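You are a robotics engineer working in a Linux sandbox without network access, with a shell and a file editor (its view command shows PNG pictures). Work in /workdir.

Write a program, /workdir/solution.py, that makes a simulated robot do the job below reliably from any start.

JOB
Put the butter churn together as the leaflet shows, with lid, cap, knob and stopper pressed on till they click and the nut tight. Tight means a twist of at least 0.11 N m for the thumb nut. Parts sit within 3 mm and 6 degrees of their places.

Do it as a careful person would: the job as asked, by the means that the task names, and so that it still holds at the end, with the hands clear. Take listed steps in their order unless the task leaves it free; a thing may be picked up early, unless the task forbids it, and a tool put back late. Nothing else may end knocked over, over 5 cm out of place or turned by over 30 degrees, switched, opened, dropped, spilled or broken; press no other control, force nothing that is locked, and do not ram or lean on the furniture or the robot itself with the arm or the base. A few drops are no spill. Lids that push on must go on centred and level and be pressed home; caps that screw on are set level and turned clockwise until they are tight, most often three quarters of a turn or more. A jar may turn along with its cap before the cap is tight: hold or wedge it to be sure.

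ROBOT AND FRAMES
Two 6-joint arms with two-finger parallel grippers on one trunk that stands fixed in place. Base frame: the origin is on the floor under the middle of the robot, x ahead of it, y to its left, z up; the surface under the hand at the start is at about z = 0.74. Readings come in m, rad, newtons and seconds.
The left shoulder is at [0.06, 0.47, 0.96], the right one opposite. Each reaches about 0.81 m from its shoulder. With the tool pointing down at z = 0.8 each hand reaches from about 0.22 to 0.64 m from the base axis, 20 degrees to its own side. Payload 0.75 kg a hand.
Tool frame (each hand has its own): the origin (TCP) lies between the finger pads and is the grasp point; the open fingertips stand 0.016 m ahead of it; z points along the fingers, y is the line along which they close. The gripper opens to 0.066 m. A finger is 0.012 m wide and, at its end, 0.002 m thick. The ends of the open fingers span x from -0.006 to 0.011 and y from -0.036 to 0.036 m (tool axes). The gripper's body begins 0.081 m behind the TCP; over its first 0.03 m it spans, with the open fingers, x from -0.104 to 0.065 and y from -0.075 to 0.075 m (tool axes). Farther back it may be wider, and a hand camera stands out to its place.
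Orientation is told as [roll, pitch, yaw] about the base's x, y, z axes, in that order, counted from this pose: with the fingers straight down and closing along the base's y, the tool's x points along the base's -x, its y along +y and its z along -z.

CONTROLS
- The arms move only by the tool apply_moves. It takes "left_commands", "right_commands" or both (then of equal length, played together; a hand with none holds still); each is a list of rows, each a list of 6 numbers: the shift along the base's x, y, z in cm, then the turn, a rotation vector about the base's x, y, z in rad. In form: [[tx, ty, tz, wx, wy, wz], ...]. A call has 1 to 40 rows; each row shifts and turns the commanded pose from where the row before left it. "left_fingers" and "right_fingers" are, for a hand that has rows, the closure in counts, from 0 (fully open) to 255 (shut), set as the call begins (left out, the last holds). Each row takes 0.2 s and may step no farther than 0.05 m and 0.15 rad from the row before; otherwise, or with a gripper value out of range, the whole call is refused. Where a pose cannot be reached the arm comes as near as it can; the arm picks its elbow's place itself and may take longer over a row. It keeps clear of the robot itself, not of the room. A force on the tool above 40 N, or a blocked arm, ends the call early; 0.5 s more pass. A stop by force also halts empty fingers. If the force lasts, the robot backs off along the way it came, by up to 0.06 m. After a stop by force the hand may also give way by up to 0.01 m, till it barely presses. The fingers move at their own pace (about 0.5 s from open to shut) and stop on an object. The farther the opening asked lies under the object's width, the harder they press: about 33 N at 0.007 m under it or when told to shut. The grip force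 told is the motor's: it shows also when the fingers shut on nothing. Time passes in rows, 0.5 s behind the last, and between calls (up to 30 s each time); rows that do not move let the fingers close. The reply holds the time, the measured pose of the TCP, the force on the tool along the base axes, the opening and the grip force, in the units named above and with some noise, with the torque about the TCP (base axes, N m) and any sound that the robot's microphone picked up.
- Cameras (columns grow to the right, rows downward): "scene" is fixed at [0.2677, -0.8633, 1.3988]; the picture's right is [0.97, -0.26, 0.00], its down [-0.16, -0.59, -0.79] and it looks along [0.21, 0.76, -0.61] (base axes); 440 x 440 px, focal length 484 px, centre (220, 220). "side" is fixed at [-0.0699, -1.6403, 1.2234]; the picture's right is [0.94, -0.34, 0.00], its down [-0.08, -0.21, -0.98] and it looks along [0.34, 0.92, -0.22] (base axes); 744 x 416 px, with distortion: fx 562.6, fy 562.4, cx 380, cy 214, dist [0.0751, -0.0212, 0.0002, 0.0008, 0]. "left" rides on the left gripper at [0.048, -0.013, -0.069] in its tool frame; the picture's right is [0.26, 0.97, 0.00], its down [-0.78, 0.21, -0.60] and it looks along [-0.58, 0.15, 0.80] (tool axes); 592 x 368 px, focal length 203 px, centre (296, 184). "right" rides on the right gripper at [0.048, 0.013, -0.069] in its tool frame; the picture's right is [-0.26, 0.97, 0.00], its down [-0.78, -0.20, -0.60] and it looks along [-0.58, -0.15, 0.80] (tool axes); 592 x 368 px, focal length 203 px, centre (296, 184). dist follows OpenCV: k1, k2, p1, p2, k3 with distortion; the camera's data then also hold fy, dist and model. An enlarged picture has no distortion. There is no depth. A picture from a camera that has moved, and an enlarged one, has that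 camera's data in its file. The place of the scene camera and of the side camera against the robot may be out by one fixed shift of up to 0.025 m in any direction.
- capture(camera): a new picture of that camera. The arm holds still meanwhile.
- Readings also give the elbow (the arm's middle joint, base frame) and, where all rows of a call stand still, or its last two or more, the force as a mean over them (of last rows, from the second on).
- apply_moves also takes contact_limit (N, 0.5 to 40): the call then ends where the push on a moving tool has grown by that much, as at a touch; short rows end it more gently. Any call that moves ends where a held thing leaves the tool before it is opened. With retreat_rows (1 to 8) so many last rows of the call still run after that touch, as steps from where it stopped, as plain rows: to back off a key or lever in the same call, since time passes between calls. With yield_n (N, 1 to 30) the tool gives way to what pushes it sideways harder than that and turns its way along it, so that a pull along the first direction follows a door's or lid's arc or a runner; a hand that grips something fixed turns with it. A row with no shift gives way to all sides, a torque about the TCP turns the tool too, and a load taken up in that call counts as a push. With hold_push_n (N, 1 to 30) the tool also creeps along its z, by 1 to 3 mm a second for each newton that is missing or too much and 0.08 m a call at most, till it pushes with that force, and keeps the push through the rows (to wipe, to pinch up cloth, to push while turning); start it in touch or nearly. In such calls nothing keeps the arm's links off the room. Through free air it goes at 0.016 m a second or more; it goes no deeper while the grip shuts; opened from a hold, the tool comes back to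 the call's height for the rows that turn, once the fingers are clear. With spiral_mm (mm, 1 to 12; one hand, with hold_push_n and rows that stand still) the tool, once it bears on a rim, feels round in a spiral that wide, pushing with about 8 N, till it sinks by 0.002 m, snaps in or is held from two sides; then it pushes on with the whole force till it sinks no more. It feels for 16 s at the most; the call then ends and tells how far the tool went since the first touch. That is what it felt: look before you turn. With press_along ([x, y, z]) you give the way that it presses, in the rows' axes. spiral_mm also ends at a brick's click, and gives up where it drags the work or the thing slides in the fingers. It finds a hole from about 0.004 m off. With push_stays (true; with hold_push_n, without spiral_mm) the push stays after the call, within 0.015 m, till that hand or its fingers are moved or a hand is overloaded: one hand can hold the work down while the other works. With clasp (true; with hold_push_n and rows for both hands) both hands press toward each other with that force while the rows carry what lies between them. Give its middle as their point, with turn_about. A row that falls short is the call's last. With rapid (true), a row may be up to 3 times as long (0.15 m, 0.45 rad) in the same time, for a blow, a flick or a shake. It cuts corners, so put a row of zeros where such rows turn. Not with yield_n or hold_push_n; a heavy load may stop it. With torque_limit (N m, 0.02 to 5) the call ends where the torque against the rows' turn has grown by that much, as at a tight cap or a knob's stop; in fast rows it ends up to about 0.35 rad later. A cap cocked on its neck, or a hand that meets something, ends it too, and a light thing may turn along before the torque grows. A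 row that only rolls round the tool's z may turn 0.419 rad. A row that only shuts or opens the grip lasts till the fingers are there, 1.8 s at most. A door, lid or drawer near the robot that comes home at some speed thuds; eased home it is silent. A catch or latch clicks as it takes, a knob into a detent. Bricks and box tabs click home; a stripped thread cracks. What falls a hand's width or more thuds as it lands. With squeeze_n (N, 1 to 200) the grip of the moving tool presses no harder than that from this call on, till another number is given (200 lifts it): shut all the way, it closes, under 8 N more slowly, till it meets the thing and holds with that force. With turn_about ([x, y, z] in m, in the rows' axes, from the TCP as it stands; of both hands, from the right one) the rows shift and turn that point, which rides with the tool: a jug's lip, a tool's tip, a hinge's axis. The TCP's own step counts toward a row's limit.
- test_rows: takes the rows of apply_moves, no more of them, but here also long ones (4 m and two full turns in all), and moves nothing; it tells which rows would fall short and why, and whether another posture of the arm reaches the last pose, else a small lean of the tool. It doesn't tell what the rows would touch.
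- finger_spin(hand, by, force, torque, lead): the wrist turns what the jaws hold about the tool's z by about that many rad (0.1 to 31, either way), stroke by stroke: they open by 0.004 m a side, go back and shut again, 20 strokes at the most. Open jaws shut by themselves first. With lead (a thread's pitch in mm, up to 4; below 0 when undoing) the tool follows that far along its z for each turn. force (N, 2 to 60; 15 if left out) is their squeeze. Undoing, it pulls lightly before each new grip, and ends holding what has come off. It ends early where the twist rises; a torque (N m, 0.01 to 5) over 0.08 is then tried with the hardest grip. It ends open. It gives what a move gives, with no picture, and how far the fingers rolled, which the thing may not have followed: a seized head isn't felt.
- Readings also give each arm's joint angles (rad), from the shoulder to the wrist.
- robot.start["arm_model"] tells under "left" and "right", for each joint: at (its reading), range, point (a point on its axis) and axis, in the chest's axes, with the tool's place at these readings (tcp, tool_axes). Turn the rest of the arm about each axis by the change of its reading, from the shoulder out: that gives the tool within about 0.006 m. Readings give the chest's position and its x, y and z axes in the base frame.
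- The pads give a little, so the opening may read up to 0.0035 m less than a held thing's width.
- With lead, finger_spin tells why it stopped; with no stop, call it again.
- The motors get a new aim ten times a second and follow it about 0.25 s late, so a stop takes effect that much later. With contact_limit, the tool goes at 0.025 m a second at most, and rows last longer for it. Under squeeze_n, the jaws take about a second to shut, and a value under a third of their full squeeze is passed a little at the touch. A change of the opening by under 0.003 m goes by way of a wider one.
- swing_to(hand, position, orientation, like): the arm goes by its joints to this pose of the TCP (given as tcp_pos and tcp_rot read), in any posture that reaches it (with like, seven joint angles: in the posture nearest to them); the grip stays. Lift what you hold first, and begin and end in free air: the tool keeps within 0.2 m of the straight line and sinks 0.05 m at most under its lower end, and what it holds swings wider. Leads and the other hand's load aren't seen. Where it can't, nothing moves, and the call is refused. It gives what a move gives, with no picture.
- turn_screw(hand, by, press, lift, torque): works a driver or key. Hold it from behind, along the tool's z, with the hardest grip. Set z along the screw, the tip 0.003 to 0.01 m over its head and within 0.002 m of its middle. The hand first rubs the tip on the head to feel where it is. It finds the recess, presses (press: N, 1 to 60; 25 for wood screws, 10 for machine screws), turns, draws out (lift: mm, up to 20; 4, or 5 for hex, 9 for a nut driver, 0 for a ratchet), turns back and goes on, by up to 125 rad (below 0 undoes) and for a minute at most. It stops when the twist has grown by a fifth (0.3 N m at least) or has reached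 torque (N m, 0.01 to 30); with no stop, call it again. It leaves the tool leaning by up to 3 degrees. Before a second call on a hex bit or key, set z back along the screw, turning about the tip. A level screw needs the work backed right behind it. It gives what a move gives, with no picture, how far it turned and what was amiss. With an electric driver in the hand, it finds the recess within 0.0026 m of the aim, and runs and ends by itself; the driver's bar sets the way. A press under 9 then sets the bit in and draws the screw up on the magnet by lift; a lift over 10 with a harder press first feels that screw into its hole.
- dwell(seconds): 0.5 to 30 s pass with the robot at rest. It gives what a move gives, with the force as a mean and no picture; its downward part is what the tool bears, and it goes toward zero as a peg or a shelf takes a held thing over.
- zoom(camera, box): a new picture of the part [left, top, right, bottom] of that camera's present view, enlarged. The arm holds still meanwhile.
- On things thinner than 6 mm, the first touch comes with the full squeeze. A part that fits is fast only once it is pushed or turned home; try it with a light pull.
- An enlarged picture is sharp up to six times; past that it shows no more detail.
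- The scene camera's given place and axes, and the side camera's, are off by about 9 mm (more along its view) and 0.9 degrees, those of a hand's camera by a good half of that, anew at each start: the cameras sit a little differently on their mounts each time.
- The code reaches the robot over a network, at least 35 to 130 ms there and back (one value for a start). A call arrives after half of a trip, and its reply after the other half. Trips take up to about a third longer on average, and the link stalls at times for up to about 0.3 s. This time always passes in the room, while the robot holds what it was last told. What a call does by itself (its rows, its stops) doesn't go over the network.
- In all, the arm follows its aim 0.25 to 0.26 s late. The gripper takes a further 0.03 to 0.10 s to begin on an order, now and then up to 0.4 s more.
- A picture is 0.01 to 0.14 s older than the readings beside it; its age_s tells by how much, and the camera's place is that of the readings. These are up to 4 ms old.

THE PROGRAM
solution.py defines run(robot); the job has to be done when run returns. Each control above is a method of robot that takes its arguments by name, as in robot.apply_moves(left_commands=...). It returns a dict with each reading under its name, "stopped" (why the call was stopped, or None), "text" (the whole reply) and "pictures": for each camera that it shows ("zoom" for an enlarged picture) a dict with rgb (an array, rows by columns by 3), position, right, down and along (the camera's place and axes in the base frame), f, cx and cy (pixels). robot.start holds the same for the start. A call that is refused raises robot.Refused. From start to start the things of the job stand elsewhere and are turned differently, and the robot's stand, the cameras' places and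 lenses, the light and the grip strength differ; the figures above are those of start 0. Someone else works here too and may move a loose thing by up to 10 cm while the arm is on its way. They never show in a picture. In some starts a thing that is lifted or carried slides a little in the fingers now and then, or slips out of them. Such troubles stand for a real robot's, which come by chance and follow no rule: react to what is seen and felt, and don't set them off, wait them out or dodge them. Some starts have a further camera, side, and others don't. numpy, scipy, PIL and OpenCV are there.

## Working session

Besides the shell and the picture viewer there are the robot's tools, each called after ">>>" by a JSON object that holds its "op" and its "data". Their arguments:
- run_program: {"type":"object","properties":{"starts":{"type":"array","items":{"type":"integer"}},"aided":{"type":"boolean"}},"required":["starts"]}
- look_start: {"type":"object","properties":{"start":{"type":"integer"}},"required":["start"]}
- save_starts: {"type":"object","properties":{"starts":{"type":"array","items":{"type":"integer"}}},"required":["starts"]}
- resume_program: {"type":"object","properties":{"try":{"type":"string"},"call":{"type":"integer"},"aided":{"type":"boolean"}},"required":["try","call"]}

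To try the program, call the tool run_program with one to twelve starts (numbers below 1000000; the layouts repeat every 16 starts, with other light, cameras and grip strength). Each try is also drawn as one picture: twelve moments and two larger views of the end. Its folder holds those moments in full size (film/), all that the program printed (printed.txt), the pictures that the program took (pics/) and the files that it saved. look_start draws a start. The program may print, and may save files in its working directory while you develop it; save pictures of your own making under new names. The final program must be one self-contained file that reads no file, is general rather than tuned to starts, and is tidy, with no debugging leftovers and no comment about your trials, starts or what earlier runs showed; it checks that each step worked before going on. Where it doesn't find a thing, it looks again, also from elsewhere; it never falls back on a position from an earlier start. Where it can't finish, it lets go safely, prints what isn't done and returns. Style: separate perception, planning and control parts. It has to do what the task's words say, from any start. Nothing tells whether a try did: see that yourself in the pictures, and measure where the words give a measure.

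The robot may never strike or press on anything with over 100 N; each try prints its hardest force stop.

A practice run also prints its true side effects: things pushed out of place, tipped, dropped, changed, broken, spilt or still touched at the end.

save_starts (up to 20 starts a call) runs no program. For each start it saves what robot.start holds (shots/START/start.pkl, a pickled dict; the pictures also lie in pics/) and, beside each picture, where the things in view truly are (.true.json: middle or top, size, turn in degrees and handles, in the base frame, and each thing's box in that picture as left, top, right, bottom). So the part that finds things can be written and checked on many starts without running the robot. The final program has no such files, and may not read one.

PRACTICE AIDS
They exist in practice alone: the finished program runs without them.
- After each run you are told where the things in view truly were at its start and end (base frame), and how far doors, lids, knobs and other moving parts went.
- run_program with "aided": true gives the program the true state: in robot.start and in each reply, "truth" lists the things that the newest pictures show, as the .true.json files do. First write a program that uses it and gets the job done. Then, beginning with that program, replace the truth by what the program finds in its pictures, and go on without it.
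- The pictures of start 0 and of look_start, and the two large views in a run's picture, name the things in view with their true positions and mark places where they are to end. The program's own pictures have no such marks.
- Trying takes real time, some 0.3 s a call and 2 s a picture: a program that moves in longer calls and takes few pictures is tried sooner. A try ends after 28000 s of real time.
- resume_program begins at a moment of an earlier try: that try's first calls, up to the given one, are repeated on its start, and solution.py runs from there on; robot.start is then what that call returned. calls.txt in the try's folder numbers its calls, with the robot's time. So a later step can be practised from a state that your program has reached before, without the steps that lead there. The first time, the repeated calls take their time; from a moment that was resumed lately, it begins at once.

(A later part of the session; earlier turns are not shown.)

View /workdir/tmp/a.png

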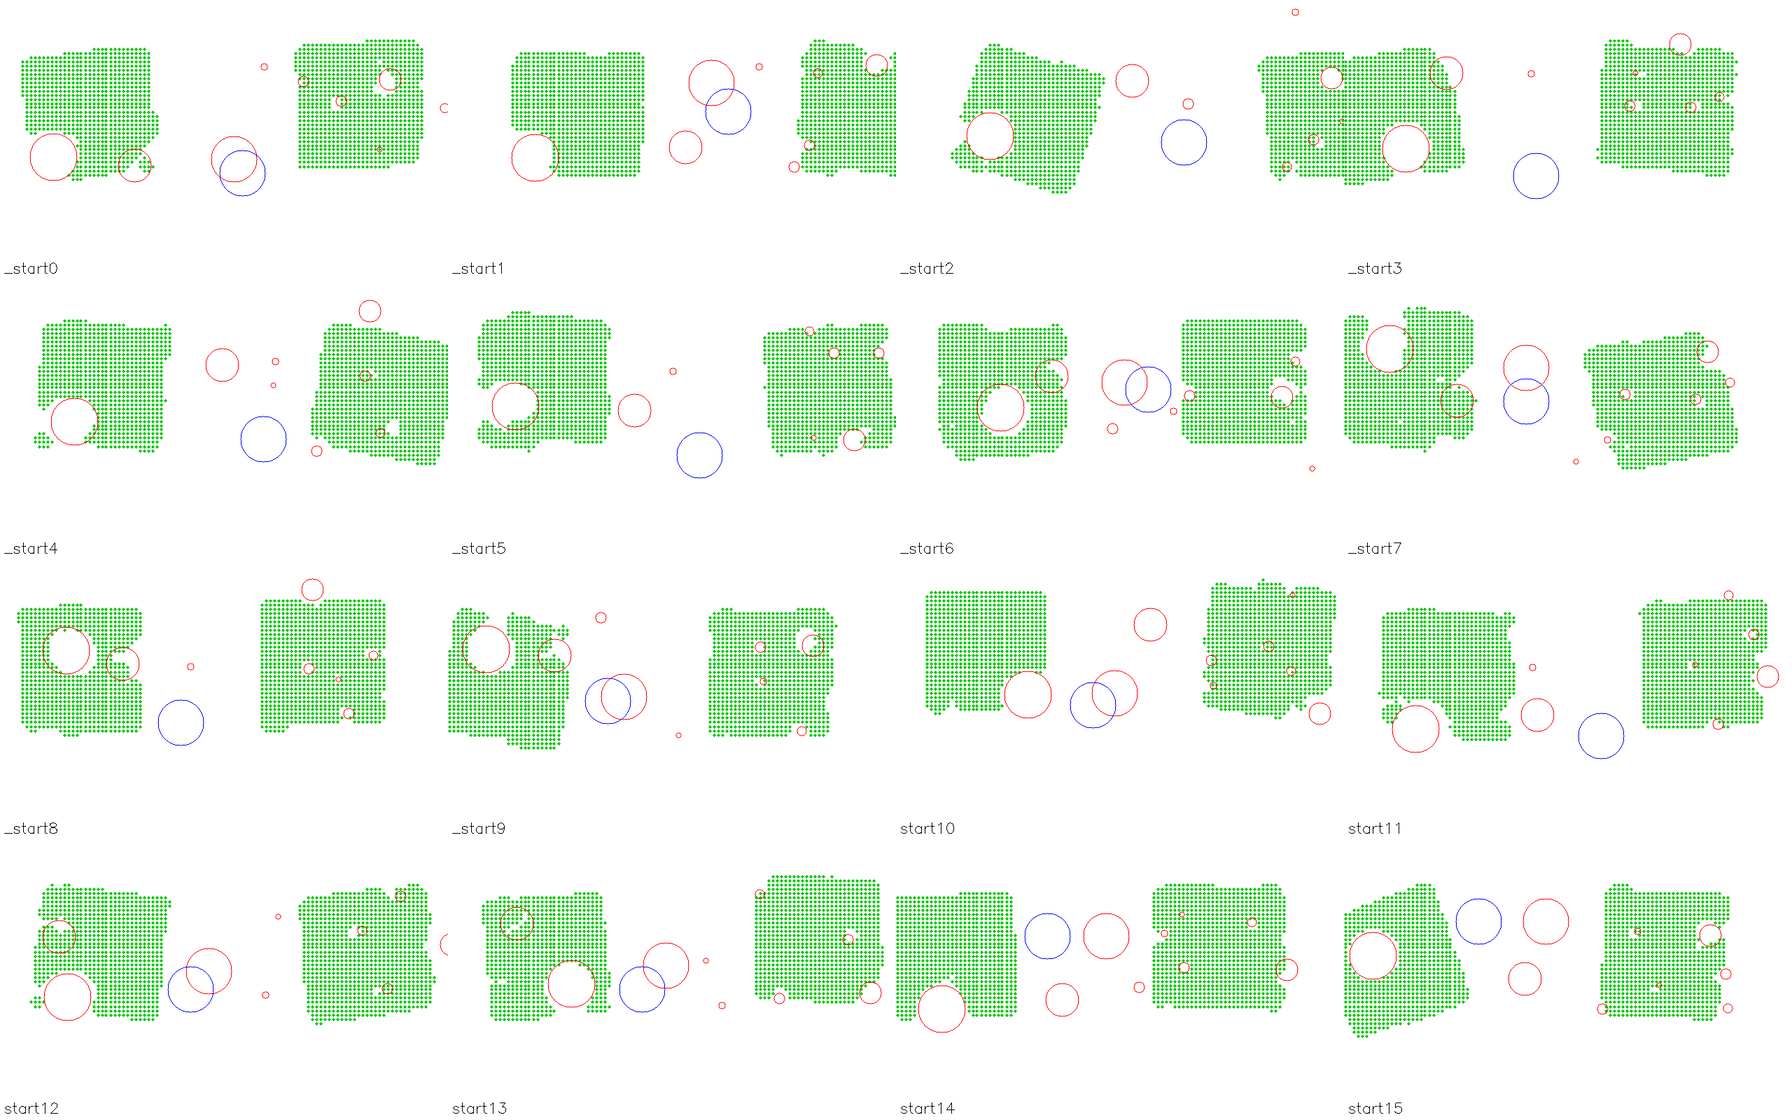

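```bash
cd /workdir && awk '/===== paddle/{f=1} f' runs/040_start4/log.txt | cut -c1-200 | head -60; python3 tools.py tmp/a.png 3 1.0 runs/040_start4/v01{5,6,7,8,9}.jpg runs/040_start4/v02{0,1,2,3}.jpg
```

```text
[76 111s] ===== paddle
[80 120s] sight paddle 0.72 0.88 n323 [589.3  25.  739.8] tilt 4.2 yaw 41.3 v10
[84 134s] sight paddle 0.69 0.89 n316 [606.3  26.3 741.6] tilt 1.6 yaw 42.2 v11
[86 138s] sight paddle 0.71 0.92 n271 [601.6  23.6 740.7] tilt 0.4 yaw 42.5 v12
[86 138s]   miss [ 8.09  0.27 -4.16] 1.3
[88 140s] sight paddle 0.72 0.95 n266 [602.2  23.5 740.9] tilt 0.1 yaw 42.6 v13
[88 140s]   miss [ 0.95 -0.37 -1.5 ] 1.0
[90 143s] sight paddle 0.72 0.95 n270 [602.7  23.5 740.5] tilt 0.1 yaw 42.4 v14
[90 143s]   miss [ 3.98 -0.28 -1.91] 0.7
[92 145s] sight paddle 0.72 0.94 n266 [602.5  23.3 740.8] tilt 0.0 yaw 42.4 v15
[92 145s]   miss [ 0.93 -0.54 -1.11] 0.2
[94 148s]   gripped 0.0085 33.0 [-99.9   0.4  88.1] tilt 124.8 yaw -16.0 [ 0.79  0.93  1.01 -0.6   0.29 -2.43]
[96 150s]   load 0.57 0.91 [-98.5   1.5  88.3] tilt 124.9 yaw -15.7 0.0085 v16
[99 167s] sight jar 0.09 0.75 n245 [260.6  -8.8 738.1] tilt 5.6 yaw 15.3 v17
[99 167s] SETBACK the jar is not where it was 
[99 167s]    truth jar [0.28, -0.006, 0.805] -164.0 tilt 0 [0.74, 0.87]
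[99 167s]    truth paddle [0.309, -0.089, 0.972] 158.0 tilt 9 [0.89, 1.055]
[99 167s]    truth gear [0.587, -0.335, 0.753] -98.0 tilt 0 [0.748, 0.757]
[99 167s]    truth wheel [0.742, -0.347, 0.763] -171.0 tilt 0 [0.74, 0.786]
[99 167s]    truth lid [0.48, 0.356, 0.777] -36.0 tilt 0 [0.748, 0.805]
[99 167s]    truth cap [0.566, -0.117, 0.746] -109.0 tilt 0 [0.74, 0.753]
[99 167s]    truth nut [0.409, -0.221, 0.754] 61.0 tilt 0 [0.748, 0.76]
[99 167s]    truth knob [0.622, -0.123, 0.756] -123.0 tilt 0 [0.74, 0.772]
[99 167s]    truth stopper [0.452, -0.373, 0.759] -175.0 tilt 0 [0.748, 0.77]
[99 167s]    truth leaflet [0.825, -0.036, 0.873] -90.0 tilt 0 [0.74, 1.005]
[104 181s] churn jar 0.72 m0.60 [297.4  -8.8 743. ] tilt 3.2 yaw 1.0 err[14 -4  3] T0
[107 192s] sight jar 0.10 0.67 n316 [292.  -10.2 744. ] tilt 0.7 yaw 15.2 v18
[107 192s] SETBACK the jar is not where it was 
[107 192s]    truth jar [0.28, -0.006, 0.805] -164.0 tilt 0 [0.74, 0.87]
[107 192s]    truth paddle [0.33, -0.094, 0.975] 144.0 tilt 13 [0.891, 1.059]
[107 192s]    truth gear [0.587, -0.335, 0.753] -98.0 tilt 0 [0.748, 0.757]
[107 192s]    truth wheel [0.742, -0.347, 0.763] -171.0 tilt 0 [0.74, 0.786]
[107 192s]    truth lid [0.48, 0.356, 0.777] -36.0 tilt 0 [0.748, 0.805]
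[107 192s]    truth cap [0.566, -0.117, 0.746] -109.0 tilt 0 [0.74, 0.753]
[107 192s]    truth nut [0.409, -0.221, 0.754] 61.0 tilt 0 [0.748, 0.76]
[107 192s]    truth knob [0.622, -0.123, 0.756] -123.0 tilt 0 [0.74, 0.772]
[107 192s]    truth stopper [0.452, -0.373, 0.759] -175.0 tilt 0 [0.748, 0.77]
[107 192s]    truth leaflet [0.825, -0.036, 0.873] -90.0 tilt 0 [0.74, 1.005]
[112 205s] churn jar 0.72 m0.61 [297.5  -7.6 743. ] tilt 3.2 yaw 0.4 err[14 -3  3] T0
[115 216s] sight jar 0.12 0.75 n346 [308.6  -2.  742.3] tilt 1.3 yaw 15.2 v19
[115 216s] SETBACK the jar is not where it was 
[115 216s]    truth jar [0.28, -0.006, 0.805] -164.0 tilt 0 [0.74, 0.87]
[115 216s]    truth paddle [0.329, -0.093, 0.975] 144.0 tilt 13 [0.891, 1.059]
[115 216s]    truth gear [0.587, -0.335, 0.753] -98.0 tilt 0 [0.748, 0.757]
[115 216s]    truth wheel [0.742, -0.347, 0.763] -171.0 tilt 0 [0.74, 0.786]
[115 216s]    truth lid [0.48, 0.356, 0.777] -36.0 tilt 0 [0.748, 0.805]
[115 216s]    truth cap [0.566, -0.117, 0.746] -109.0 tilt 0 [0.74, 0.753]
[115 216s]    truth nut [0.409, -0.221, 0.754] 61.0 tilt 0 [0.748, 0.76]
[115 216s]    truth knob [0.622, -0.123, 0.756] -123.0 tilt 0 [0.74, 0.772]
[115 216s]    truth stopper [0.452, -0.373, 0.759] -175.0 tilt 0 [0.748, 0.77]
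[115 216s]    truth leaflet [0.825, -0.036, 0.873] -90.0 tilt 0 [0.74, 1.005]
[120 229s] churn jar 0.73 m0.62 [297.5  -7.9 743. ] tilt 3.2 yaw 1.0 err[14 -3  3] T0
[123 241s] sight jar 0.09 0.50 n282 [293.6 -14.1 738.9] tilt 1.3 yaw 15.2 v20
[123 241s] SETBACK the jar is not where it was 
[123 241s]    truth jar [0.28, -0.006, 0.805] -164.0 tilt 0 [0.74, 0.87]
[123 241s]    truth paddle [0.328, -0.093, 0.976] 144.0 tilt 13 [0.891, 1.06]
[123 241s]    truth gear [0.587, -0.335, 0.753] -98.0 tilt 0 [0.748, 0.757]
[123 241s]    truth wheel [0.742, -0.347, 0.763] -171.0 tilt 0 [0.74, 0.786]
[123 241s]    truth lid [0.48, 0.356, 0.777] -36.0 tilt 0 [0.748, 0.805]
[123 241s]    truth cap [0.566, -0.117, 0.746] -109.0 tilt 0 [0.74, 0.753]
```

View /workdir/tmp/a.png

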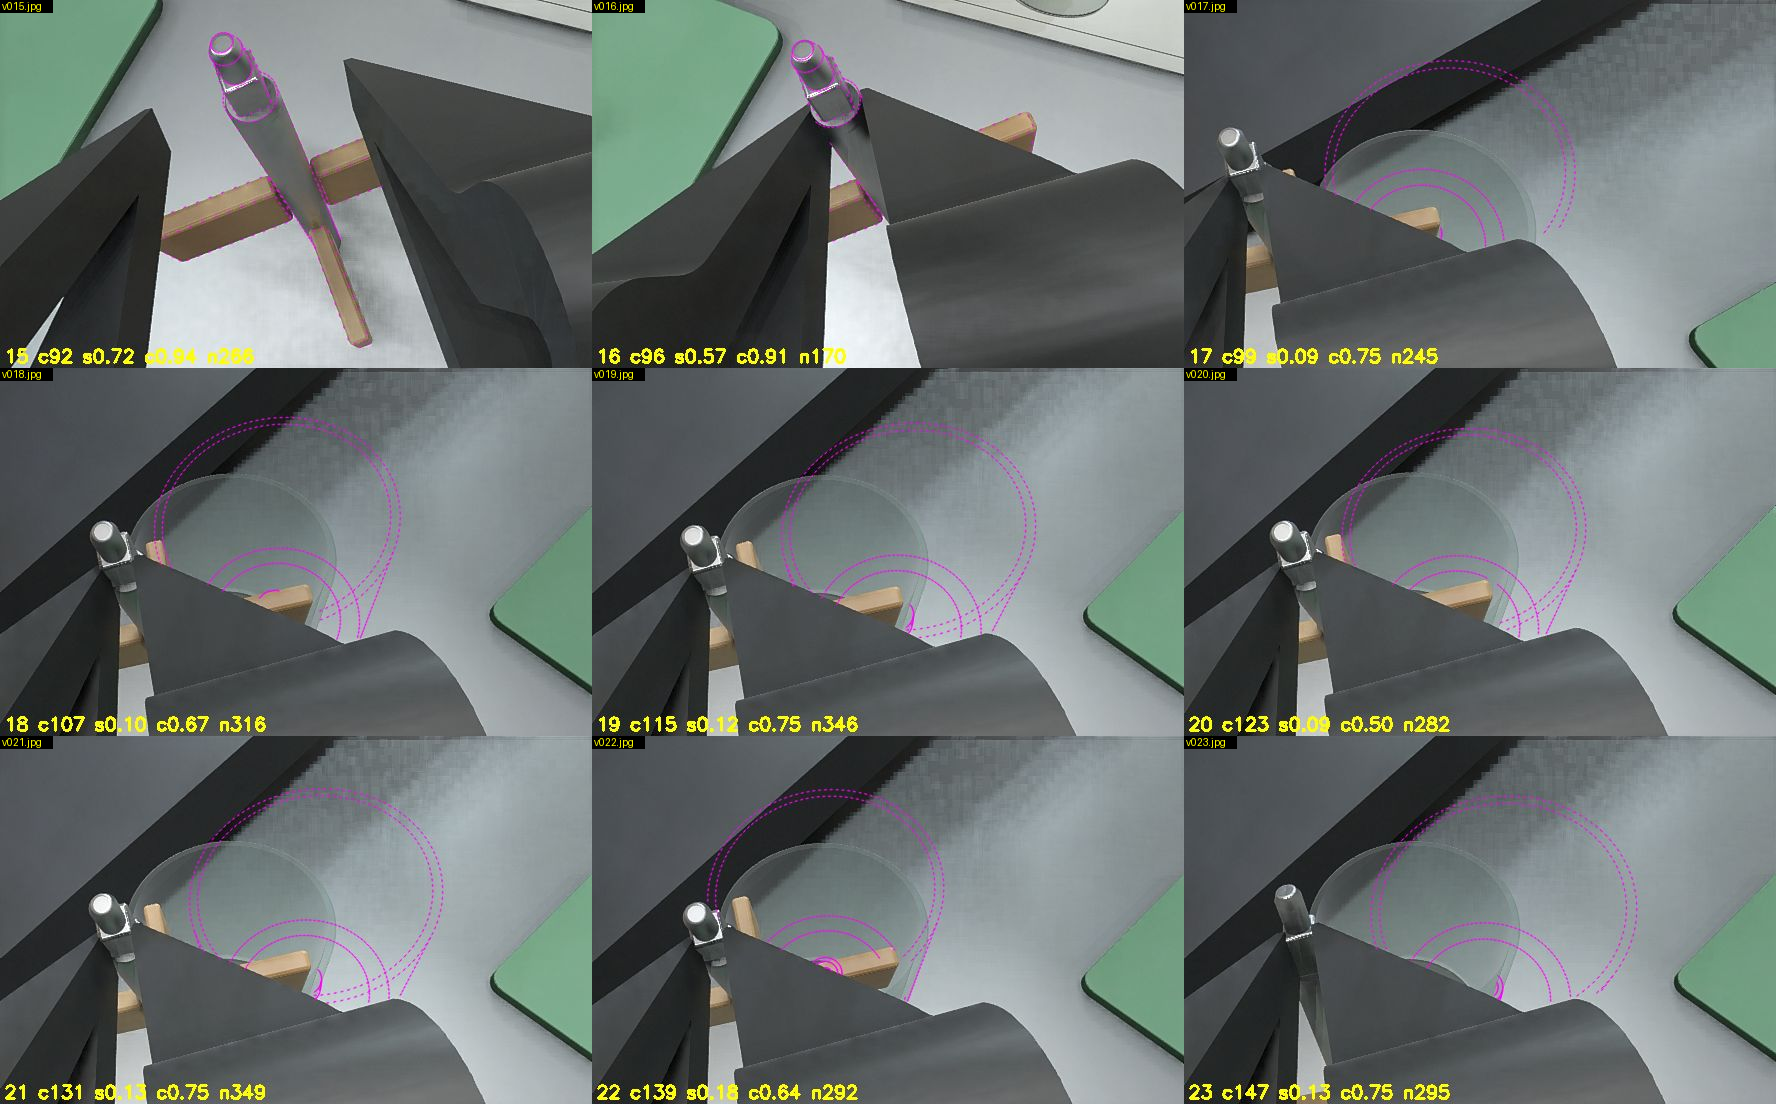

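```bash
cd /workdir && for s in 10 2 8 9 11; do echo "=== $s"; awk '/===== nut/{f=1} /===== knob/{f=0} f' runs/040_start$s/log.txt | grep -v "truth \(jar\|paddle\|gear\|wheel\|cap\|knob\|stopper\|leaflet\)" | cut -c1-170 | grep "gripped\|load\|REL\|stroke\|tighten\|SETBACK\|truth nut\|lower\|track nut\|INSPECT" | head -42; done
```

```text
=== 10
[379 604s]   gripped 0.0259 32.7 [-1.5  0.1 18. ] tilt 179.9 yaw 135.7 [0.43 1.05 0.84 0.07 1.25 1.19]
[381 606s]   load 0.71 1.00 [-2.1 -0.3 17.8] tilt 178.9 yaw 135.7 0.0259 v125
[385 617s]   INSPECT wheel 0.66 0.87 n523 [ 0.1 -0.2 -0.1] tilt 0.7 yaw 117.7 v128
[386 617s]   load 0.72 0.79 [-3.9  0.  17.5] tilt 179.5 yaw 135.7 0.0246 v129
[393 628s]   load 0.76 0.73 [-3.8 -0.  17.4] tilt 179.6 yaw 135.7 0.0246 v133
[394 630s]   lower 6.4 [-0.66  0.28  1.39] [0.3 3.3 9. ]
[395 632s]   lower 3.4 [-0.56  0.28  1.39] [1.1 5.  9.7]
[396 632s]   load 0.76 0.74 [-3.9  0.1 17.6] tilt 178.7 yaw 135.8 0.0249 v134
[397 632s]   REL nut [-0.4 -0.2  8.3] tilt 1.1 yaw -0.4
[397 632s]    truth nut [0.238, -0.006, 0.923] 174.0 tilt 0 [0.917, 0.929]
[402 637s]   load 0.78 0.74 [-3.8 -0.  17.5] tilt 179.2 yaw 135.8 0.0249 v138
[403 640s]   lower 8.0 [-1.08  0.65  1.1 ] [-0.6 -4.3  4.4]
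[404 642s]   lower 3.1 [-0.88  0.85  1.  ] [ 3.5  7.9 12.7]
[405 642s]   load 0.78 0.74 [-3.6  0.2 17.4] tilt 178.0 yaw 135.9 0.0249 v139
[406 642s]   REL nut [-0.2 -0.3  8.2] tilt 1.0 yaw -1.3
[406 642s]    truth nut [0.238, -0.006, 0.923] 173.0 tilt 0 [0.917, 0.929]
[409 662s]   stroke False 2.838342758929812 0.00360277778060207 7.4
[424 694s] track nut 0.22 0.80 n189 [240.3  -4.8 911.1] tilt 3.0 yaw 177.8 v145
[428 703s] SETBACK the nut has shifted 
[428 703s]    truth nut [0.259, -0.012, 0.908] -58.0 tilt 60 [0.89, 0.926]
[438 726s]   INSPECT wheel 0.62 0.94 n436 [ 0.4 -0.6 -1. ] tilt 1.0 yaw 113.7 v148
[439 726s]   INSPECT nut 0.24 0.79 n188 [2.7 4.3 6.2] tilt 2.5 yaw -0.0 v149
[439 726s]    truth nut [0.259, -0.012, 0.908] -58.0 tilt 60 [0.89, 0.926]
[439 726s] SETBACK the nut is not where it was 
[439 726s]    truth nut [0.259, -0.012, 0.908] -58.0 tilt 60 [0.89, 0.926]
[449 742s]   INSPECT wheel 0.62 0.96 n447 [ 0.3 -0.5 -1.4] tilt 0.9 yaw 113.8 v152
[450 742s]   INSPECT nut 0.19 0.97 n186 [-0.9 -1.5  1.4] tilt 5.7 yaw -0.1 v153
[450 742s]    truth nut [0.259, -0.012, 0.908] -58.0 tilt 60 [0.89, 0.926]
[450 742s] SETBACK the nut is not where it was 
[450 742s]    truth nut [0.259, -0.012, 0.908] -58.0 tilt 60 [0.89, 0.926]
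[460 758s]   INSPECT wheel 0.61 0.78 n442 [ 0.2 -0.5 -1.2] tilt 0.8 yaw 113.9 v156
[461 758s]   INSPECT nut 0.21 0.86 n188 [4.4 2.3 6.8] tilt 1.6 yaw -0.0 v157
[461 758s]    truth nut [0.259, -0.012, 0.908] -58.0 tilt 60 [0.89, 0.926]
[461 758s] SETBACK the nut is not where it was 
[461 758s]    truth nut [0.259, -0.012, 0.908] -58.0 tilt 60 [0.89, 0.926]
[471 773s]   INSPECT wheel 0.64 0.77 n445 [ 0.2 -0.5 -1.4] tilt 0.7 yaw 113.9 v160
[472 773s]   INSPECT nut 0.23 0.92 n188 [3.4 3.  5.3] tilt 1.7 yaw 0.0 v161
[472 773s]    truth nut [0.259, -0.012, 0.908] -58.0 tilt 60 [0.89, 0.926]
[472 773s] SETBACK the nut is not where it was 
[472 773s]    truth nut [0.259, -0.012, 0.908] -58.0 tilt 60 [0.89, 0.926]
[482 789s]   INSPECT wheel 0.63 0.96 n432 [ 0.4 -0.6 -1.3] tilt 0.7 yaw 113.8 v164
[483 789s]   INSPECT nut 0.24 0.98 n187 [2.6 1.8 2.1] tilt 1.5 yaw -0.0 v165
=== 2
[320 483s]   gripped 0.0257 32.6 [-0.5  0.2 21.2] tilt 179.8 yaw -168.2 [ 0.04  0.59  1.75 -0.04  0.84 -0.13]
[322 485s]   load 0.73 0.70 [-1.4 -0.  20.2] tilt 179.7 yaw -168.1 0.0257 v110
[326 494s]   INSPECT wheel 0.66 1.00 n426 [ 0.3  0.3 -0.7] tilt 0.1 yaw 132.4 v113
[327 494s]   load 0.78 0.78 [-1.4 -0.1 20.3] tilt 179.8 yaw -168.1 0.0257 v114
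[332 502s]   load 0.80 0.72 [-1.4 -0.1 20.3] tilt 179.6 yaw -168.1 0.0257 v117
[333 505s]   lower 8.0 [-0.57  0.32  0.64] [-2.6 -1.2  5.2]
[334 506s]   lower 2.6 [-0.85  0.14  0.34] [ 2.7 10.3 14.4]
[335 506s]   load 0.80 0.73 [-1.3 -0.1 20.2] tilt 179.4 yaw -168.1 0.0257 v118
[336 506s]   REL nut [-0.7 -0.   7.5] tilt 0.5 yaw 0.4
[336 506s]    truth nut [0.23, 0.004, 0.923] 126.0 tilt 0 [0.917, 0.929]
[339 520s]   stroke False 2.837867696252061 0.03491471514684713 6.7
[354 552s] track nut 0.75 0.68 n188 [234.4   2.3 914.4] tilt 0.1 yaw 179.4 v124
[356 555s] track nut 0.75 0.68 n187 [234.4   2.1 914.4] tilt 0.1 yaw 179.4 v125
[358 557s] track nut 0.75 0.67 n187 [234.4   2.  914.7] tilt 0.1 yaw 179.4 v126
[360 560s] track nut 0.75 0.69 n188 [234.4   1.8 914.4] tilt 0.2 yaw 179.4 v127
[364 584s]   stroke False 2.84010016290449 0.07906221096515711 5.5
[368 594s] track nut 0.75 0.64 n188 [232.9  -1.5 914. ] tilt 0.1 yaw 179.4 v128
[370 597s] track nut 0.74 0.67 n188 [233.3  -1.2 914. ] tilt 0.4 yaw 179.4 v129
[374 620s]   stroke False 2.8396978906347963 0.04506935279114087 4.4
[378 631s] track nut 0.76 0.63 n188 [233.   -1.3 912.9] tilt 0.7 yaw 179.4 v130
[380 633s] track nut 0.76 0.63 n188 [233.6  -1.2 913.1] tilt 1.0 yaw 179.4 v131
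[384 656s]   stroke False 2.836679589396996 0.0852227672316283 3.3
[388 667s] track nut 0.76 0.68 n188 [233.4  -1.3 912.1] tilt 0.8 yaw 179.4 v132
[390 669s] track nut 0.79 0.68 n188 [233.4  -1.3 912.1] tilt 0.7 yaw 179.4 v133
[392 672s] track nut 0.77 0.69 n187 [233.6  -1.3 912.1] tilt 0.9 yaw 179.4 v134
[396 697s]   stroke False 2.834990488745215 0.07136835364741209 2.1
[400 708s] track nut 0.74 0.65 n188 [233.1  -1.5 910.3] tilt 0.4 yaw 179.4 v135
[402 710s] track nut 0.75 0.67 n188 [233.2  -1.6 910.3] tilt 0.4 yaw 179.4 v136
[404 712s] track nut 0.76 0.66 n188 [233.4  -1.8 910.1] tilt 0.3 yaw 179.4 v137
[408 736s]   stroke False 2.8354580028093053 0.07127318414376455 1.0
[412 747s] track nut 0.74 0.67 n188 [232.7  -2.1 909.7] tilt 0.3 yaw 179.4 v138
[414 749s] track nut 0.74 0.70 n188 [233.   -1.9 909.8] tilt 0.5 yaw 179.4 v139
[416 752s] track nut 0.75 0.69 n187 [232.6  -2.2 909.6] tilt 0.3 yaw 179.4 v140
[420 774s]   stroke False 2.844416820583484 0.0564715220986883 0.0
[424 785s] track nut 0.77 0.73 n188 [232.8  -2.3 909. ] tilt 0.4 yaw 179.4 v141
[426 788s] track nut 0.74 0.75 n188 [233.   -2.3 909.1] tilt 0.6 yaw 179.4 v142
[428 790s] track nut 0.77 0.74 n187 [233.   -2.2 909.1] tilt 0.6 yaw 179.4 v143
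[431 806s]   stroke True -0.35356834105905655 -0.1783200869690066 0.0
[442 818s]   tighten [0.17 0.19 0.17 0.19 0.26 0.22 0.26 0.23 0.23 0.27] 0.0246
[443 818s]    truth nut [0.229, 0.002, 0.918] -68.0 tilt 1 [0.911, 0.924]
[451 833s]   INSPECT nut 0.65 1.00 n185 [-0.7 -0.1  0. ] tilt 0.7 yaw -0.0 v145
[451 833s]    truth nut [0.227, -0.002, 0.916] -68.0 tilt 0 [0.91, 0.922]
=== 8
[372 550s]   gripped 0.0258 32.4 [ 0.7 -0.3 21.1] tilt 179.7 yaw -156.1 [ 0.42  0.58  1.77  0.01  0.79 -0.01]
[374 552s]   load 0.71 0.88 [ 0.7  0.1 20.5] tilt 179.6 yaw -156.1 0.0258 v134
[378 560s]   INSPECT wheel 0.64 0.90 n419 [ 0.2 -0.2 -1. ] tilt 0.7 yaw 130.8 v137
[379 560s]   load 0.79 0.86 [ 0.8 -0.1 20.3] tilt 179.7 yaw -156.1 0.0257 v138
[386 570s]   load 0.76 0.94 [ 0.8 -0.  20.4] tilt 179.7 yaw -156.1 0.0257 v142
[387 573s]   lower 8.0 [-1.   -0.24  0.01] [ 3.4 10.6 14.9]
[388 573s]   load 0.77 0.94 [ 0.8 -0.1 20.4] tilt 179.4 yaw -156.1 0.0258 v143
[389 573s]   REL nut [-0.7  0.5  7.1] tilt 0.3 yaw 0.1
[389 573s]    truth nut [0.237, -0.003, 0.922] 165.0 tilt 0 [0.916, 0.928]
[392 591s]   stroke False 2.839099577812592 0.03012900170657487 6.3
[405 619s] track nut 0.68 0.79 n188 [229.    1.2 915.7] tilt 1.2 yaw 178.7 v148
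[407 622s] track nut 0.73 0.86 n188 [229.6   1.8 916.5] tilt 0.8 yaw 178.7 v149
[409 624s] track nut 0.75 0.82 n188 [229.8   1.6 916.9] tilt 0.9 yaw 178.7 v150
[413 645s]   stroke False 2.842957789951007 0.038176419324156705 5.2
[417 656s] track nut 0.72 0.78 n188 [230.1  -4.  915.4] tilt 1.5 yaw 180.0 v151
[419 658s] track nut 0.74 0.84 n188 [229.9  -4.  915.1] tilt 1.1 yaw 180.0 v152
[421 660s] track nut 0.74 0.82 n188 [230.1  -3.5 915.1] tilt 1.0 yaw 180.0 v153
[423 663s] track nut 0.75 0.83 n188 [229.9  -3.7 915.2] tilt 1.1 yaw 180.0 v154
[427 686s]   stroke False 2.842019095871717 0.02946638962589369 4.1
[431 697s] track nut 0.77 0.91 n188 [229.1  -5.1 914.4] tilt 1.3 yaw 180.0 v155
[433 699s] track nut 0.76 0.93 n188 [229.   -5.3 914.4] tilt 1.1 yaw 180.0 v156
[437 722s]   stroke False 2.8417319437043087 -0.00730890345460455 2.9
[441 733s] track nut 0.75 0.92 n188 [228.1  -6.4 913.6] tilt 1.0 yaw 180.0 v157
[443 735s] track nut 0.76 0.94 n188 [228.1  -6.2 913.3] tilt 1.2 yaw 180.0 v158
[445 737s] track nut 0.77 0.94 n188 [228.1  -6.3 913.3] tilt 1.1 yaw 180.0 v159
[447 740s] track nut 0.75 0.94 n188 [228.   -6.4 913.2] tilt 1.0 yaw 180.0 v160
[451 762s]   stroke False 2.8505819744090433 0.033817286581478395 1.8
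[455 772s] track nut 0.75 0.93 n188 [226.8  -7.4 912.4] tilt 1.1 yaw 180.0 v161
[457 775s] track nut 0.76 0.95 n188 [226.8  -7.5 912. ] tilt 1.1 yaw 180.0 v162
[461 800s]   stroke False 2.83129135357809 0.06049083022451394 0.7
[465 810s] track nut 0.76 0.95 n188 [226.6  -7.8 911.2] tilt 1.0 yaw 180.0 v163
[469 833s]   stroke True 2.5262545011595963 -0.24399570992370734 0.0
[477 841s]   tighten [0.18 0.22 0.22 0.21 0.24 0.24 0.46] 0.0247
[478 841s]    truth nut [0.228, -0.01, 0.916] 167.0 tilt 1 [0.91, 0.923]
[486 856s]   INSPECT nut 0.77 1.00 n188 [0.1 0.4 0.5] tilt 0.9 yaw -0.0 v165
[486 856s]    truth nut [0.226, -0.012, 0.915] 167.0 tilt 0 [0.909, 0.921]
=== 9
[441 672s]   gripped 0.026 28.8 [ 4.3 -0.4 20.9] tilt 163.7 yaw -153.9 [ 0.45  0.95  1.06 -0.01  0.86  0.02]
[443 674s]   load 0.75 0.61 [ 2.5 -0.2 19.5] tilt 164.3 yaw -154.0 0.026 v142
[446 685s]   load 0.75 0.94 [ 2.9 -0.1 19.2] tilt 164.0 yaw -153.6 0.026 v143
[448 689s]   lower 5.0 [ 0.01 -3.53 20.06] [-6.6 -6.3  4.2]
[449 691s]   lower 5.0 [-0.41 -3.83 16.97] [-7.2 -8.9 11. ]
[450 693s]   lower 5.0 [ 0.45 -2.63 16.66] [-4.1 -6.9 16.2]
[467 718s]   gripped 0.0248 28.9 [-0.7  1.7 20.7] tilt 179.9 yaw 41.2 [ 0.71  0.38  2.22  0.03  0.54 -0.03]
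[469 720s]   load 0.74 0.92 [-0.9 -0.3 19.9] tilt 179.0 yaw 41.2 0.0248 v149
[473 726s]   INSPECT wheel 0.57 0.81 n507 [-0.1 -0.4 -0.9] tilt 0.5 yaw 131.7 v152
[474 726s]   load 0.77 0.94 [-0.8 -0.1 20.6] tilt 177.3 yaw 41.3 0.0247 v153
[479 735s]   load 0.76 0.88 [-0.9 -0.1 20.6] tilt 177.5 yaw 41.3 0.0247 v156
[480 737s]   lower 7.2 [-1.01 -1.08  0.87] [ 7.2 16.2  1.8]
[481 739s]   lower 2.9 [-1.07 -0.99  0.86] [ 0.7 -1.5  6. ]
[482 739s]   load 0.78 0.89 [-0.9 -0.1 20.7] tilt 177.2 yaw 41.3 0.0247 v157
[483 739s]   REL nut [ 0.3 -0.   7.3] tilt 0.3 yaw 0.5
[483 739s]    truth nut [0.234, -0.001, 0.922] 168.0 tilt 0 [0.916, 0.928]
[486 758s]   stroke False 2.845095510084197 0.09276424330760727 6.5
[501 790s] track nut 0.63 0.89 n187 [230.7  -5.2 915.9] tilt 1.8 yaw -175.3 v163
[503 792s] track nut 0.73 0.97 n186 [231.1  -4.6 916.7] tilt 0.7 yaw -175.3 v164
[505 795s] track nut 0.74 0.93 n187 [231.7  -4.5 916.6] tilt 0.8 yaw -175.3 v165
[509 820s]   stroke False 2.8564259293197916 0.03891769947961292 5.4
[513 831s] track nut 0.74 0.92 n187 [229.9  -3.7 915.4] tilt 0.8 yaw -175.3 v166
[515 834s] track nut 0.72 0.92 n186 [230.   -3.6 915.6] tilt 0.8 yaw -175.3 v167
[519 857s]   stroke False 2.85267655500207 0.029839459009192007 4.2
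[523 868s] track nut 0.72 0.92 n186 [229.1  -2.6 914.6] tilt 0.6 yaw -175.3 v168
[525 871s] track nut 0.71 0.90 n187 [229.1  -2.8 914.4] tilt 0.7 yaw -175.3 v169
[527 873s] track nut 0.71 0.91 n187 [229.4  -2.8 914.3] tilt 0.8 yaw -175.3 v170
[529 876s] track nut 0.73 0.91 n186 [229.3  -2.7 914.3] tilt 0.7 yaw -175.3 v171
[531 878s] track nut 0.74 0.89 n187 [229.3  -2.9 914.5] tilt 0.8 yaw -175.3 v172
[533 881s] track nut 0.72 0.90 n187 [229.4  -2.7 914.5] tilt 0.8 yaw -175.3 v173
[537 905s]   stroke False 2.8495898636610746 0.0710818884688377 3.1
[541 916s] track nut 0.72 0.91 n187 [227.6  -2.2 913.5] tilt 0.8 yaw -175.3 v174
[543 918s] track nut 0.71 0.94 n186 [227.5  -2.  913.4] tilt 0.8 yaw -175.3 v175
[545 921s] track nut 0.75 0.93 n187 [227.5  -2.2 913.2] tilt 0.9 yaw -175.3 v176
[549 946s]   stroke False 2.8503171023826086 -0.011939993821437652 2.0
[553 957s] track nut 0.74 0.96 n187 [227.8  -2.  912.2] tilt 0.8 yaw -175.3 v177
[555 959s] track nut 0.73 0.93 n187 [227.9  -2.  912.2] tilt 0.9 yaw -175.3 v178
[559 985s]   stroke False 2.84156417465874 0.03960234206135803 0.8
[563 996s] track nut 0.74 0.95 n187 [228.1  -1.5 911.2] tilt 0.9 yaw -175.3 v179
[565 998s] track nut 0.74 0.94 n188 [228.   -1.5 910.8] tilt 1.0 yaw -175.3 v180
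[567 1000s] track nut 0.73 0.94 n187 [227.9  -1.5 911. ] tilt 1.0 yaw -175.3 v181
[571 1027s]   stroke True 2.3525917804248513 -0.14171869442613724 0.0
=== 11
[306 445s]   gripped 0.0251 33.4 [-0.4  0.7 19.8] tilt 179.3 yaw -83.0 [ 0.28  0.47  1.98  0.04  0.68 -1.44]
[308 447s]   load 0.67 0.91 [-1.4 -0.  19.6] tilt 179.5 yaw -82.9 0.0251 v104
[312 455s]   INSPECT wheel 0.79 0.93 n498 [ 0.2  0.1 -1. ] tilt 0.2 yaw -125.1 v107
[313 455s]   load 0.79 1.00 [-1.4  0.  19.6] tilt 179.5 yaw -82.9 0.0251 v108
[318 462s]   load 0.75 0.79 [-1.4  0.  19.7] tilt 179.4 yaw -82.9 0.0251 v111
[319 465s]   lower 8.0 [-0.35  1.09 -0.43] [-0.5 -1.7  6.9]
[320 465s]   load 0.78 0.87 [-1.4 -0.  19.7] tilt 179.4 yaw -83.1 0.0251 v112
[321 465s]   REL nut [-0.1  0.3  6.5] tilt 0.3 yaw 0.5
[321 465s]    truth nut [0.236, -0.001, 0.922] 35.0 tilt 0 [0.916, 0.928]
[324 479s]   stroke False 2.840212578101469 0.05095481681126111 5.8
[337 507s] track nut 0.78 0.93 n188 [235.2  -3.3 915.7] tilt 0.6 yaw -173.5 v117
[341 532s]   stroke False 2.8386576153193976 0.06072383415638337 4.7
[345 542s] track nut 0.80 0.88 n188 [234.5  -2.7 914.7] tilt 0.8 yaw -173.5 v118
[349 564s]   stroke False 2.839144558387646 -0.006709754233292858 3.6
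[353 575s] track nut 0.75 0.86 n187 [234.6  -3.  913.3] tilt 0.7 yaw -173.5 v119
[355 577s] track nut 0.75 0.87 n188 [234.7  -3.  913. ] tilt 0.8 yaw -173.5 v120
[357 579s] track nut 0.78 0.86 n188 [234.6  -3.1 913.2] tilt 0.8 yaw -173.5 v121
[361 603s]   stroke False 2.8360756806154193 0.04902148599465348 2.4
[365 614s] track nut 0.74 0.90 n188 [233.8  -3.5 911.9] tilt 0.8 yaw -173.5 v122
[367 616s] track nut 0.76 0.89 n187 [233.5  -3.7 911.8] tilt 0.8 yaw -173.5 v123
[371 640s]   stroke False 2.8444444404986124 -0.007448430844190481 1.3
[375 650s] track nut 0.75 0.90 n188 [232.3  -4.1 910.5] tilt 0.7 yaw -173.5 v124
[377 653s] track nut 0.77 0.91 n188 [232.6  -4.1 910.7] tilt 0.6 yaw -173.5 v125
[381 675s]   stroke False 2.8429334627485563 0.037642297436911665 0.2
[385 685s] track nut 0.76 0.91 n188 [232.2  -4.9 909.8] tilt 0.7 yaw -173.5 v126
[387 688s] track nut 0.76 0.94 n188 [232.4  -4.6 909.5] tilt 0.7 yaw -173.5 v127
[391 710s]   stroke False 2.8432036588590024 0.03576671242712091 0.0
[395 721s] track nut 0.75 0.93 n187 [231.7  -4.4 908.7] tilt 0.8 yaw -173.5 v128
[397 723s] track nut 0.76 0.95 n188 [231.8  -4.3 908.4] tilt 0.8 yaw -173.5 v129
[399 725s] track nut 0.78 0.93 n188 [231.9  -4.2 908.9] tilt 1.2 yaw -173.5 v130
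[402 733s]   stroke True -1.919033734116667 -0.1446006191268832 0.0
[413 744s]   tighten [0.12 0.13 0.14 0.17 0.2  0.21 0.19 0.25 0.21 0.21] 0.0248
[414 744s]    truth nut [0.233, -0.002, 0.916] -21.0 tilt 1 [0.91, 0.922]
[422 759s]   INSPECT nut 0.76 0.98 n187 [ 0.3 -0.6 -0.8] tilt 0.6 yaw -0.0 v132
[422 759s]    truth nut [0.231, -0.002, 0.915] -21.0 tilt 0 [0.909, 0.921]
```

```bash
cd /workdir && grep -l "left the tool" runs/*/log.txt | while read f; do echo "== $f"; grep -B4 -A3 "> .*left the tool" $f | cut -c1-170 | head -24; done | head -150; grep -c "" runs/040*/log.txt
```

```text
== runs/029_start0/log.txt
[428 621s]   roll -0.936 [ 0.37 -0.04  0.02] [ -4.1 -14.8  -0.6] 0.0253
[429 623s]   roll 0.012 [0.   0.03 0.04] [-3.6 -9.7  0.9] 0.0253
[430 625s]   roll 0.954 [ 0.41 -0.14  0.18] [ -6.9 -16.2   0.9] 0.0253
[431 628s]   roll 1.898 [-0.27 -0.02  0.18] [ 2.6 12.7  7.4] 0.0215
[432 629s]   > apply_moves ['stopped in row 7 (right hand): the held thing left the tool; the commanded pose is now the measured one'] 
[432 629s]   roll 2.603 [-0.26  0.    0.02] [-0.5 -1.7 -1.5] 0.0001
[433 629s] track lid 0.14 0.65 n196 [284.5  -3.3 864.1] tilt 0.6 yaw -179.9 v167
== runs/037_start7/log.txt
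[452 674s] track lid 0.82 0.72 n116 [292.1  34.4 862. ] tilt 0.0 yaw -174.4 v154
[452 674s]   miss [-1.27 -1.48 -1.33] 0.3
[454 677s] track lid 0.80 0.72 n120 [292.2  34.7 861.9] tilt 0.0 yaw -174.3 v155
[454 677s]   miss [-1.06 -1.08 -0.99] 0.1
[457 688s]   > apply_moves stopped in row 22 (right hand): the held thing left the tool; the commanded pose is now the measured one HEARD None
[457 688s] SETBACK stopped in row 22 (right hand): the held thing left the tool; the commanded pose is now the measured one
[457 688s]    truth jar [0.29, 0.041, 0.805] 78.0 tilt 0 [0.74, 0.87]
[457 688s]    truth paddle [0.29, 0.041, 0.822] -158.0 tilt 0 [0.748, 0.896]
== runs/040_start9/log.txt
[112 170s]    truth nut [0.609, -0.211, 0.754] -110.0 tilt 0 [0.748, 0.76]
[112 170s]    truth knob [0.527, -0.217, 0.764] -120.0 tilt 0 [0.748, 0.78]
[112 170s]    truth stopper [0.41, -0.309, 0.759] -4.0 tilt 0 [0.748, 0.77]
[112 170s]    truth leaflet [0.829, 0.07, 0.873] -89.0 tilt 0 [0.74, 1.005]
[115 176s]   > apply_moves stopped in row 2 (left hand): the held thing left the tool; the commanded pose is now the measured one HEARD None
[117 188s] SETBACK the jar is not in the hand 
[117 188s]    truth jar [0.466, 0.127, 0.805] -38.0 tilt 0 [0.74, 0.87]
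[117 188s]    truth paddle [0.59, 0.279, 0.822] -155.0 tilt 0 [0.748, 0.896]
runs/040_start1/log.txt:118
runs/040_start10/log.txt:460
runs/040_start11/log.txt:389
runs/040_start13/log.txt:110
runs/040_start14/log.txt:108
runs/040_start15/log.txt:116
runs/040_start2/log.txt:393
runs/040_start4/log.txt:136
runs/040_start6/log.txt:109
runs/040_start7/log.txt:121
runs/040_start8/log.txt:404
runs/040_start9/log.txt:512
```

```bash
cd /workdir && cat runs/040_start9/printed.txt | head; ls runs/040_start9 | grep -v "^v\|^s[0-9]"; grep "SETBACK" runs/03[6-9]*/log.txt runs/040*/log.txt | cut -c1-150 | awk -F'SETBACK' '{print $2}' | cut -c1-70| sort | uniq -c | sort -rn | head -40
```

```text
while drawing back: stopped in row 2 (left hand): the held thing left the tool; the commanded pose is now the measured one
the churn is put together
calls.txt
ck_cap.pkl
ck_gear.pkl
ck_jar.pkl
ck_knob.pkl
ck_lid.pkl
ck_nut.pkl
ck_paddle.pkl
ck_stopper.pkl
ck_survey.pkl
ck_wheel.pkl
film.png
log.txt
printed.txt
solution.py
     20  the jar is not where it was
     14  the right hand has no room there
      9  stopped in row 7 (left hand): the force on the tool passed its limit 
      8  the jar is not where it was 
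      8  stopped in row 6 (left hand): the force on the tool passed its limit 
      8  stopped in row 5 (right hand): the force on the tool passed its limit
      7  the wheel has shifted
      7  the left hand cannot take the knob
      7  the left hand cannot take the gear
      6  the nut is not where it was 
      6  the nut is not where it was
      5  the left hand cannot take the paddle
      5  stopped in row 5 (left hand): the force on the tool passed its limit 
      5  stopped in row 4 (left hand): the force on the tool passed its limit 
      4  the paddle is not where it was
      4  stopped in row 7 (right hand): the force on the tool passed its limit
      4  stopped in row 6 (right hand): the force on the tool passed its limit
      3  stopped in row 9 (right hand): the force on the tool passed its limit
      3  stopped in row 9 (left hand): the force on the tool passed its limit 
      2  the stopper does not sit in its place
      2  the right arm cannot reach that far
      2  the lid does not go into the jar
      2  the gear is not where it was
      2  stopped in row 8 (left hand): the force on the tool passed its limit 
      2  stopped in row 3 (right hand): the force on the tool passed its limit
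      2  stopped in row 3 (left hand): the force on the tool passed its limit 
      2  stopped in row 12 (left hand): the force on the tool passed its limit
      2  stopped in row 10 (left hand): the force on the tool passed its limit
      1  the wheel is not where it was 
      1  the right hand does not come to its place
      1  the right hand cannot take the paddle
      1  the nut has shifted 
      1  the left hand does not come to its place 
      1  the jar is not in the hand 
      1  stopped in row 8 (right hand): the force on the tool passed its limit
      1  stopped in row 5 (left hand): the arm was blocked; the commanded pose
      1  stopped in row 4 (right hand): the force on the tool passed its limit
      1  stopped in row 22 (right hand): the held thing left the tool; the com
      1  stopped in row 2 (right hand): the force on the tool passed its limit
      1  stopped in row 15 (left hand): the force on the tool passed its limit
```

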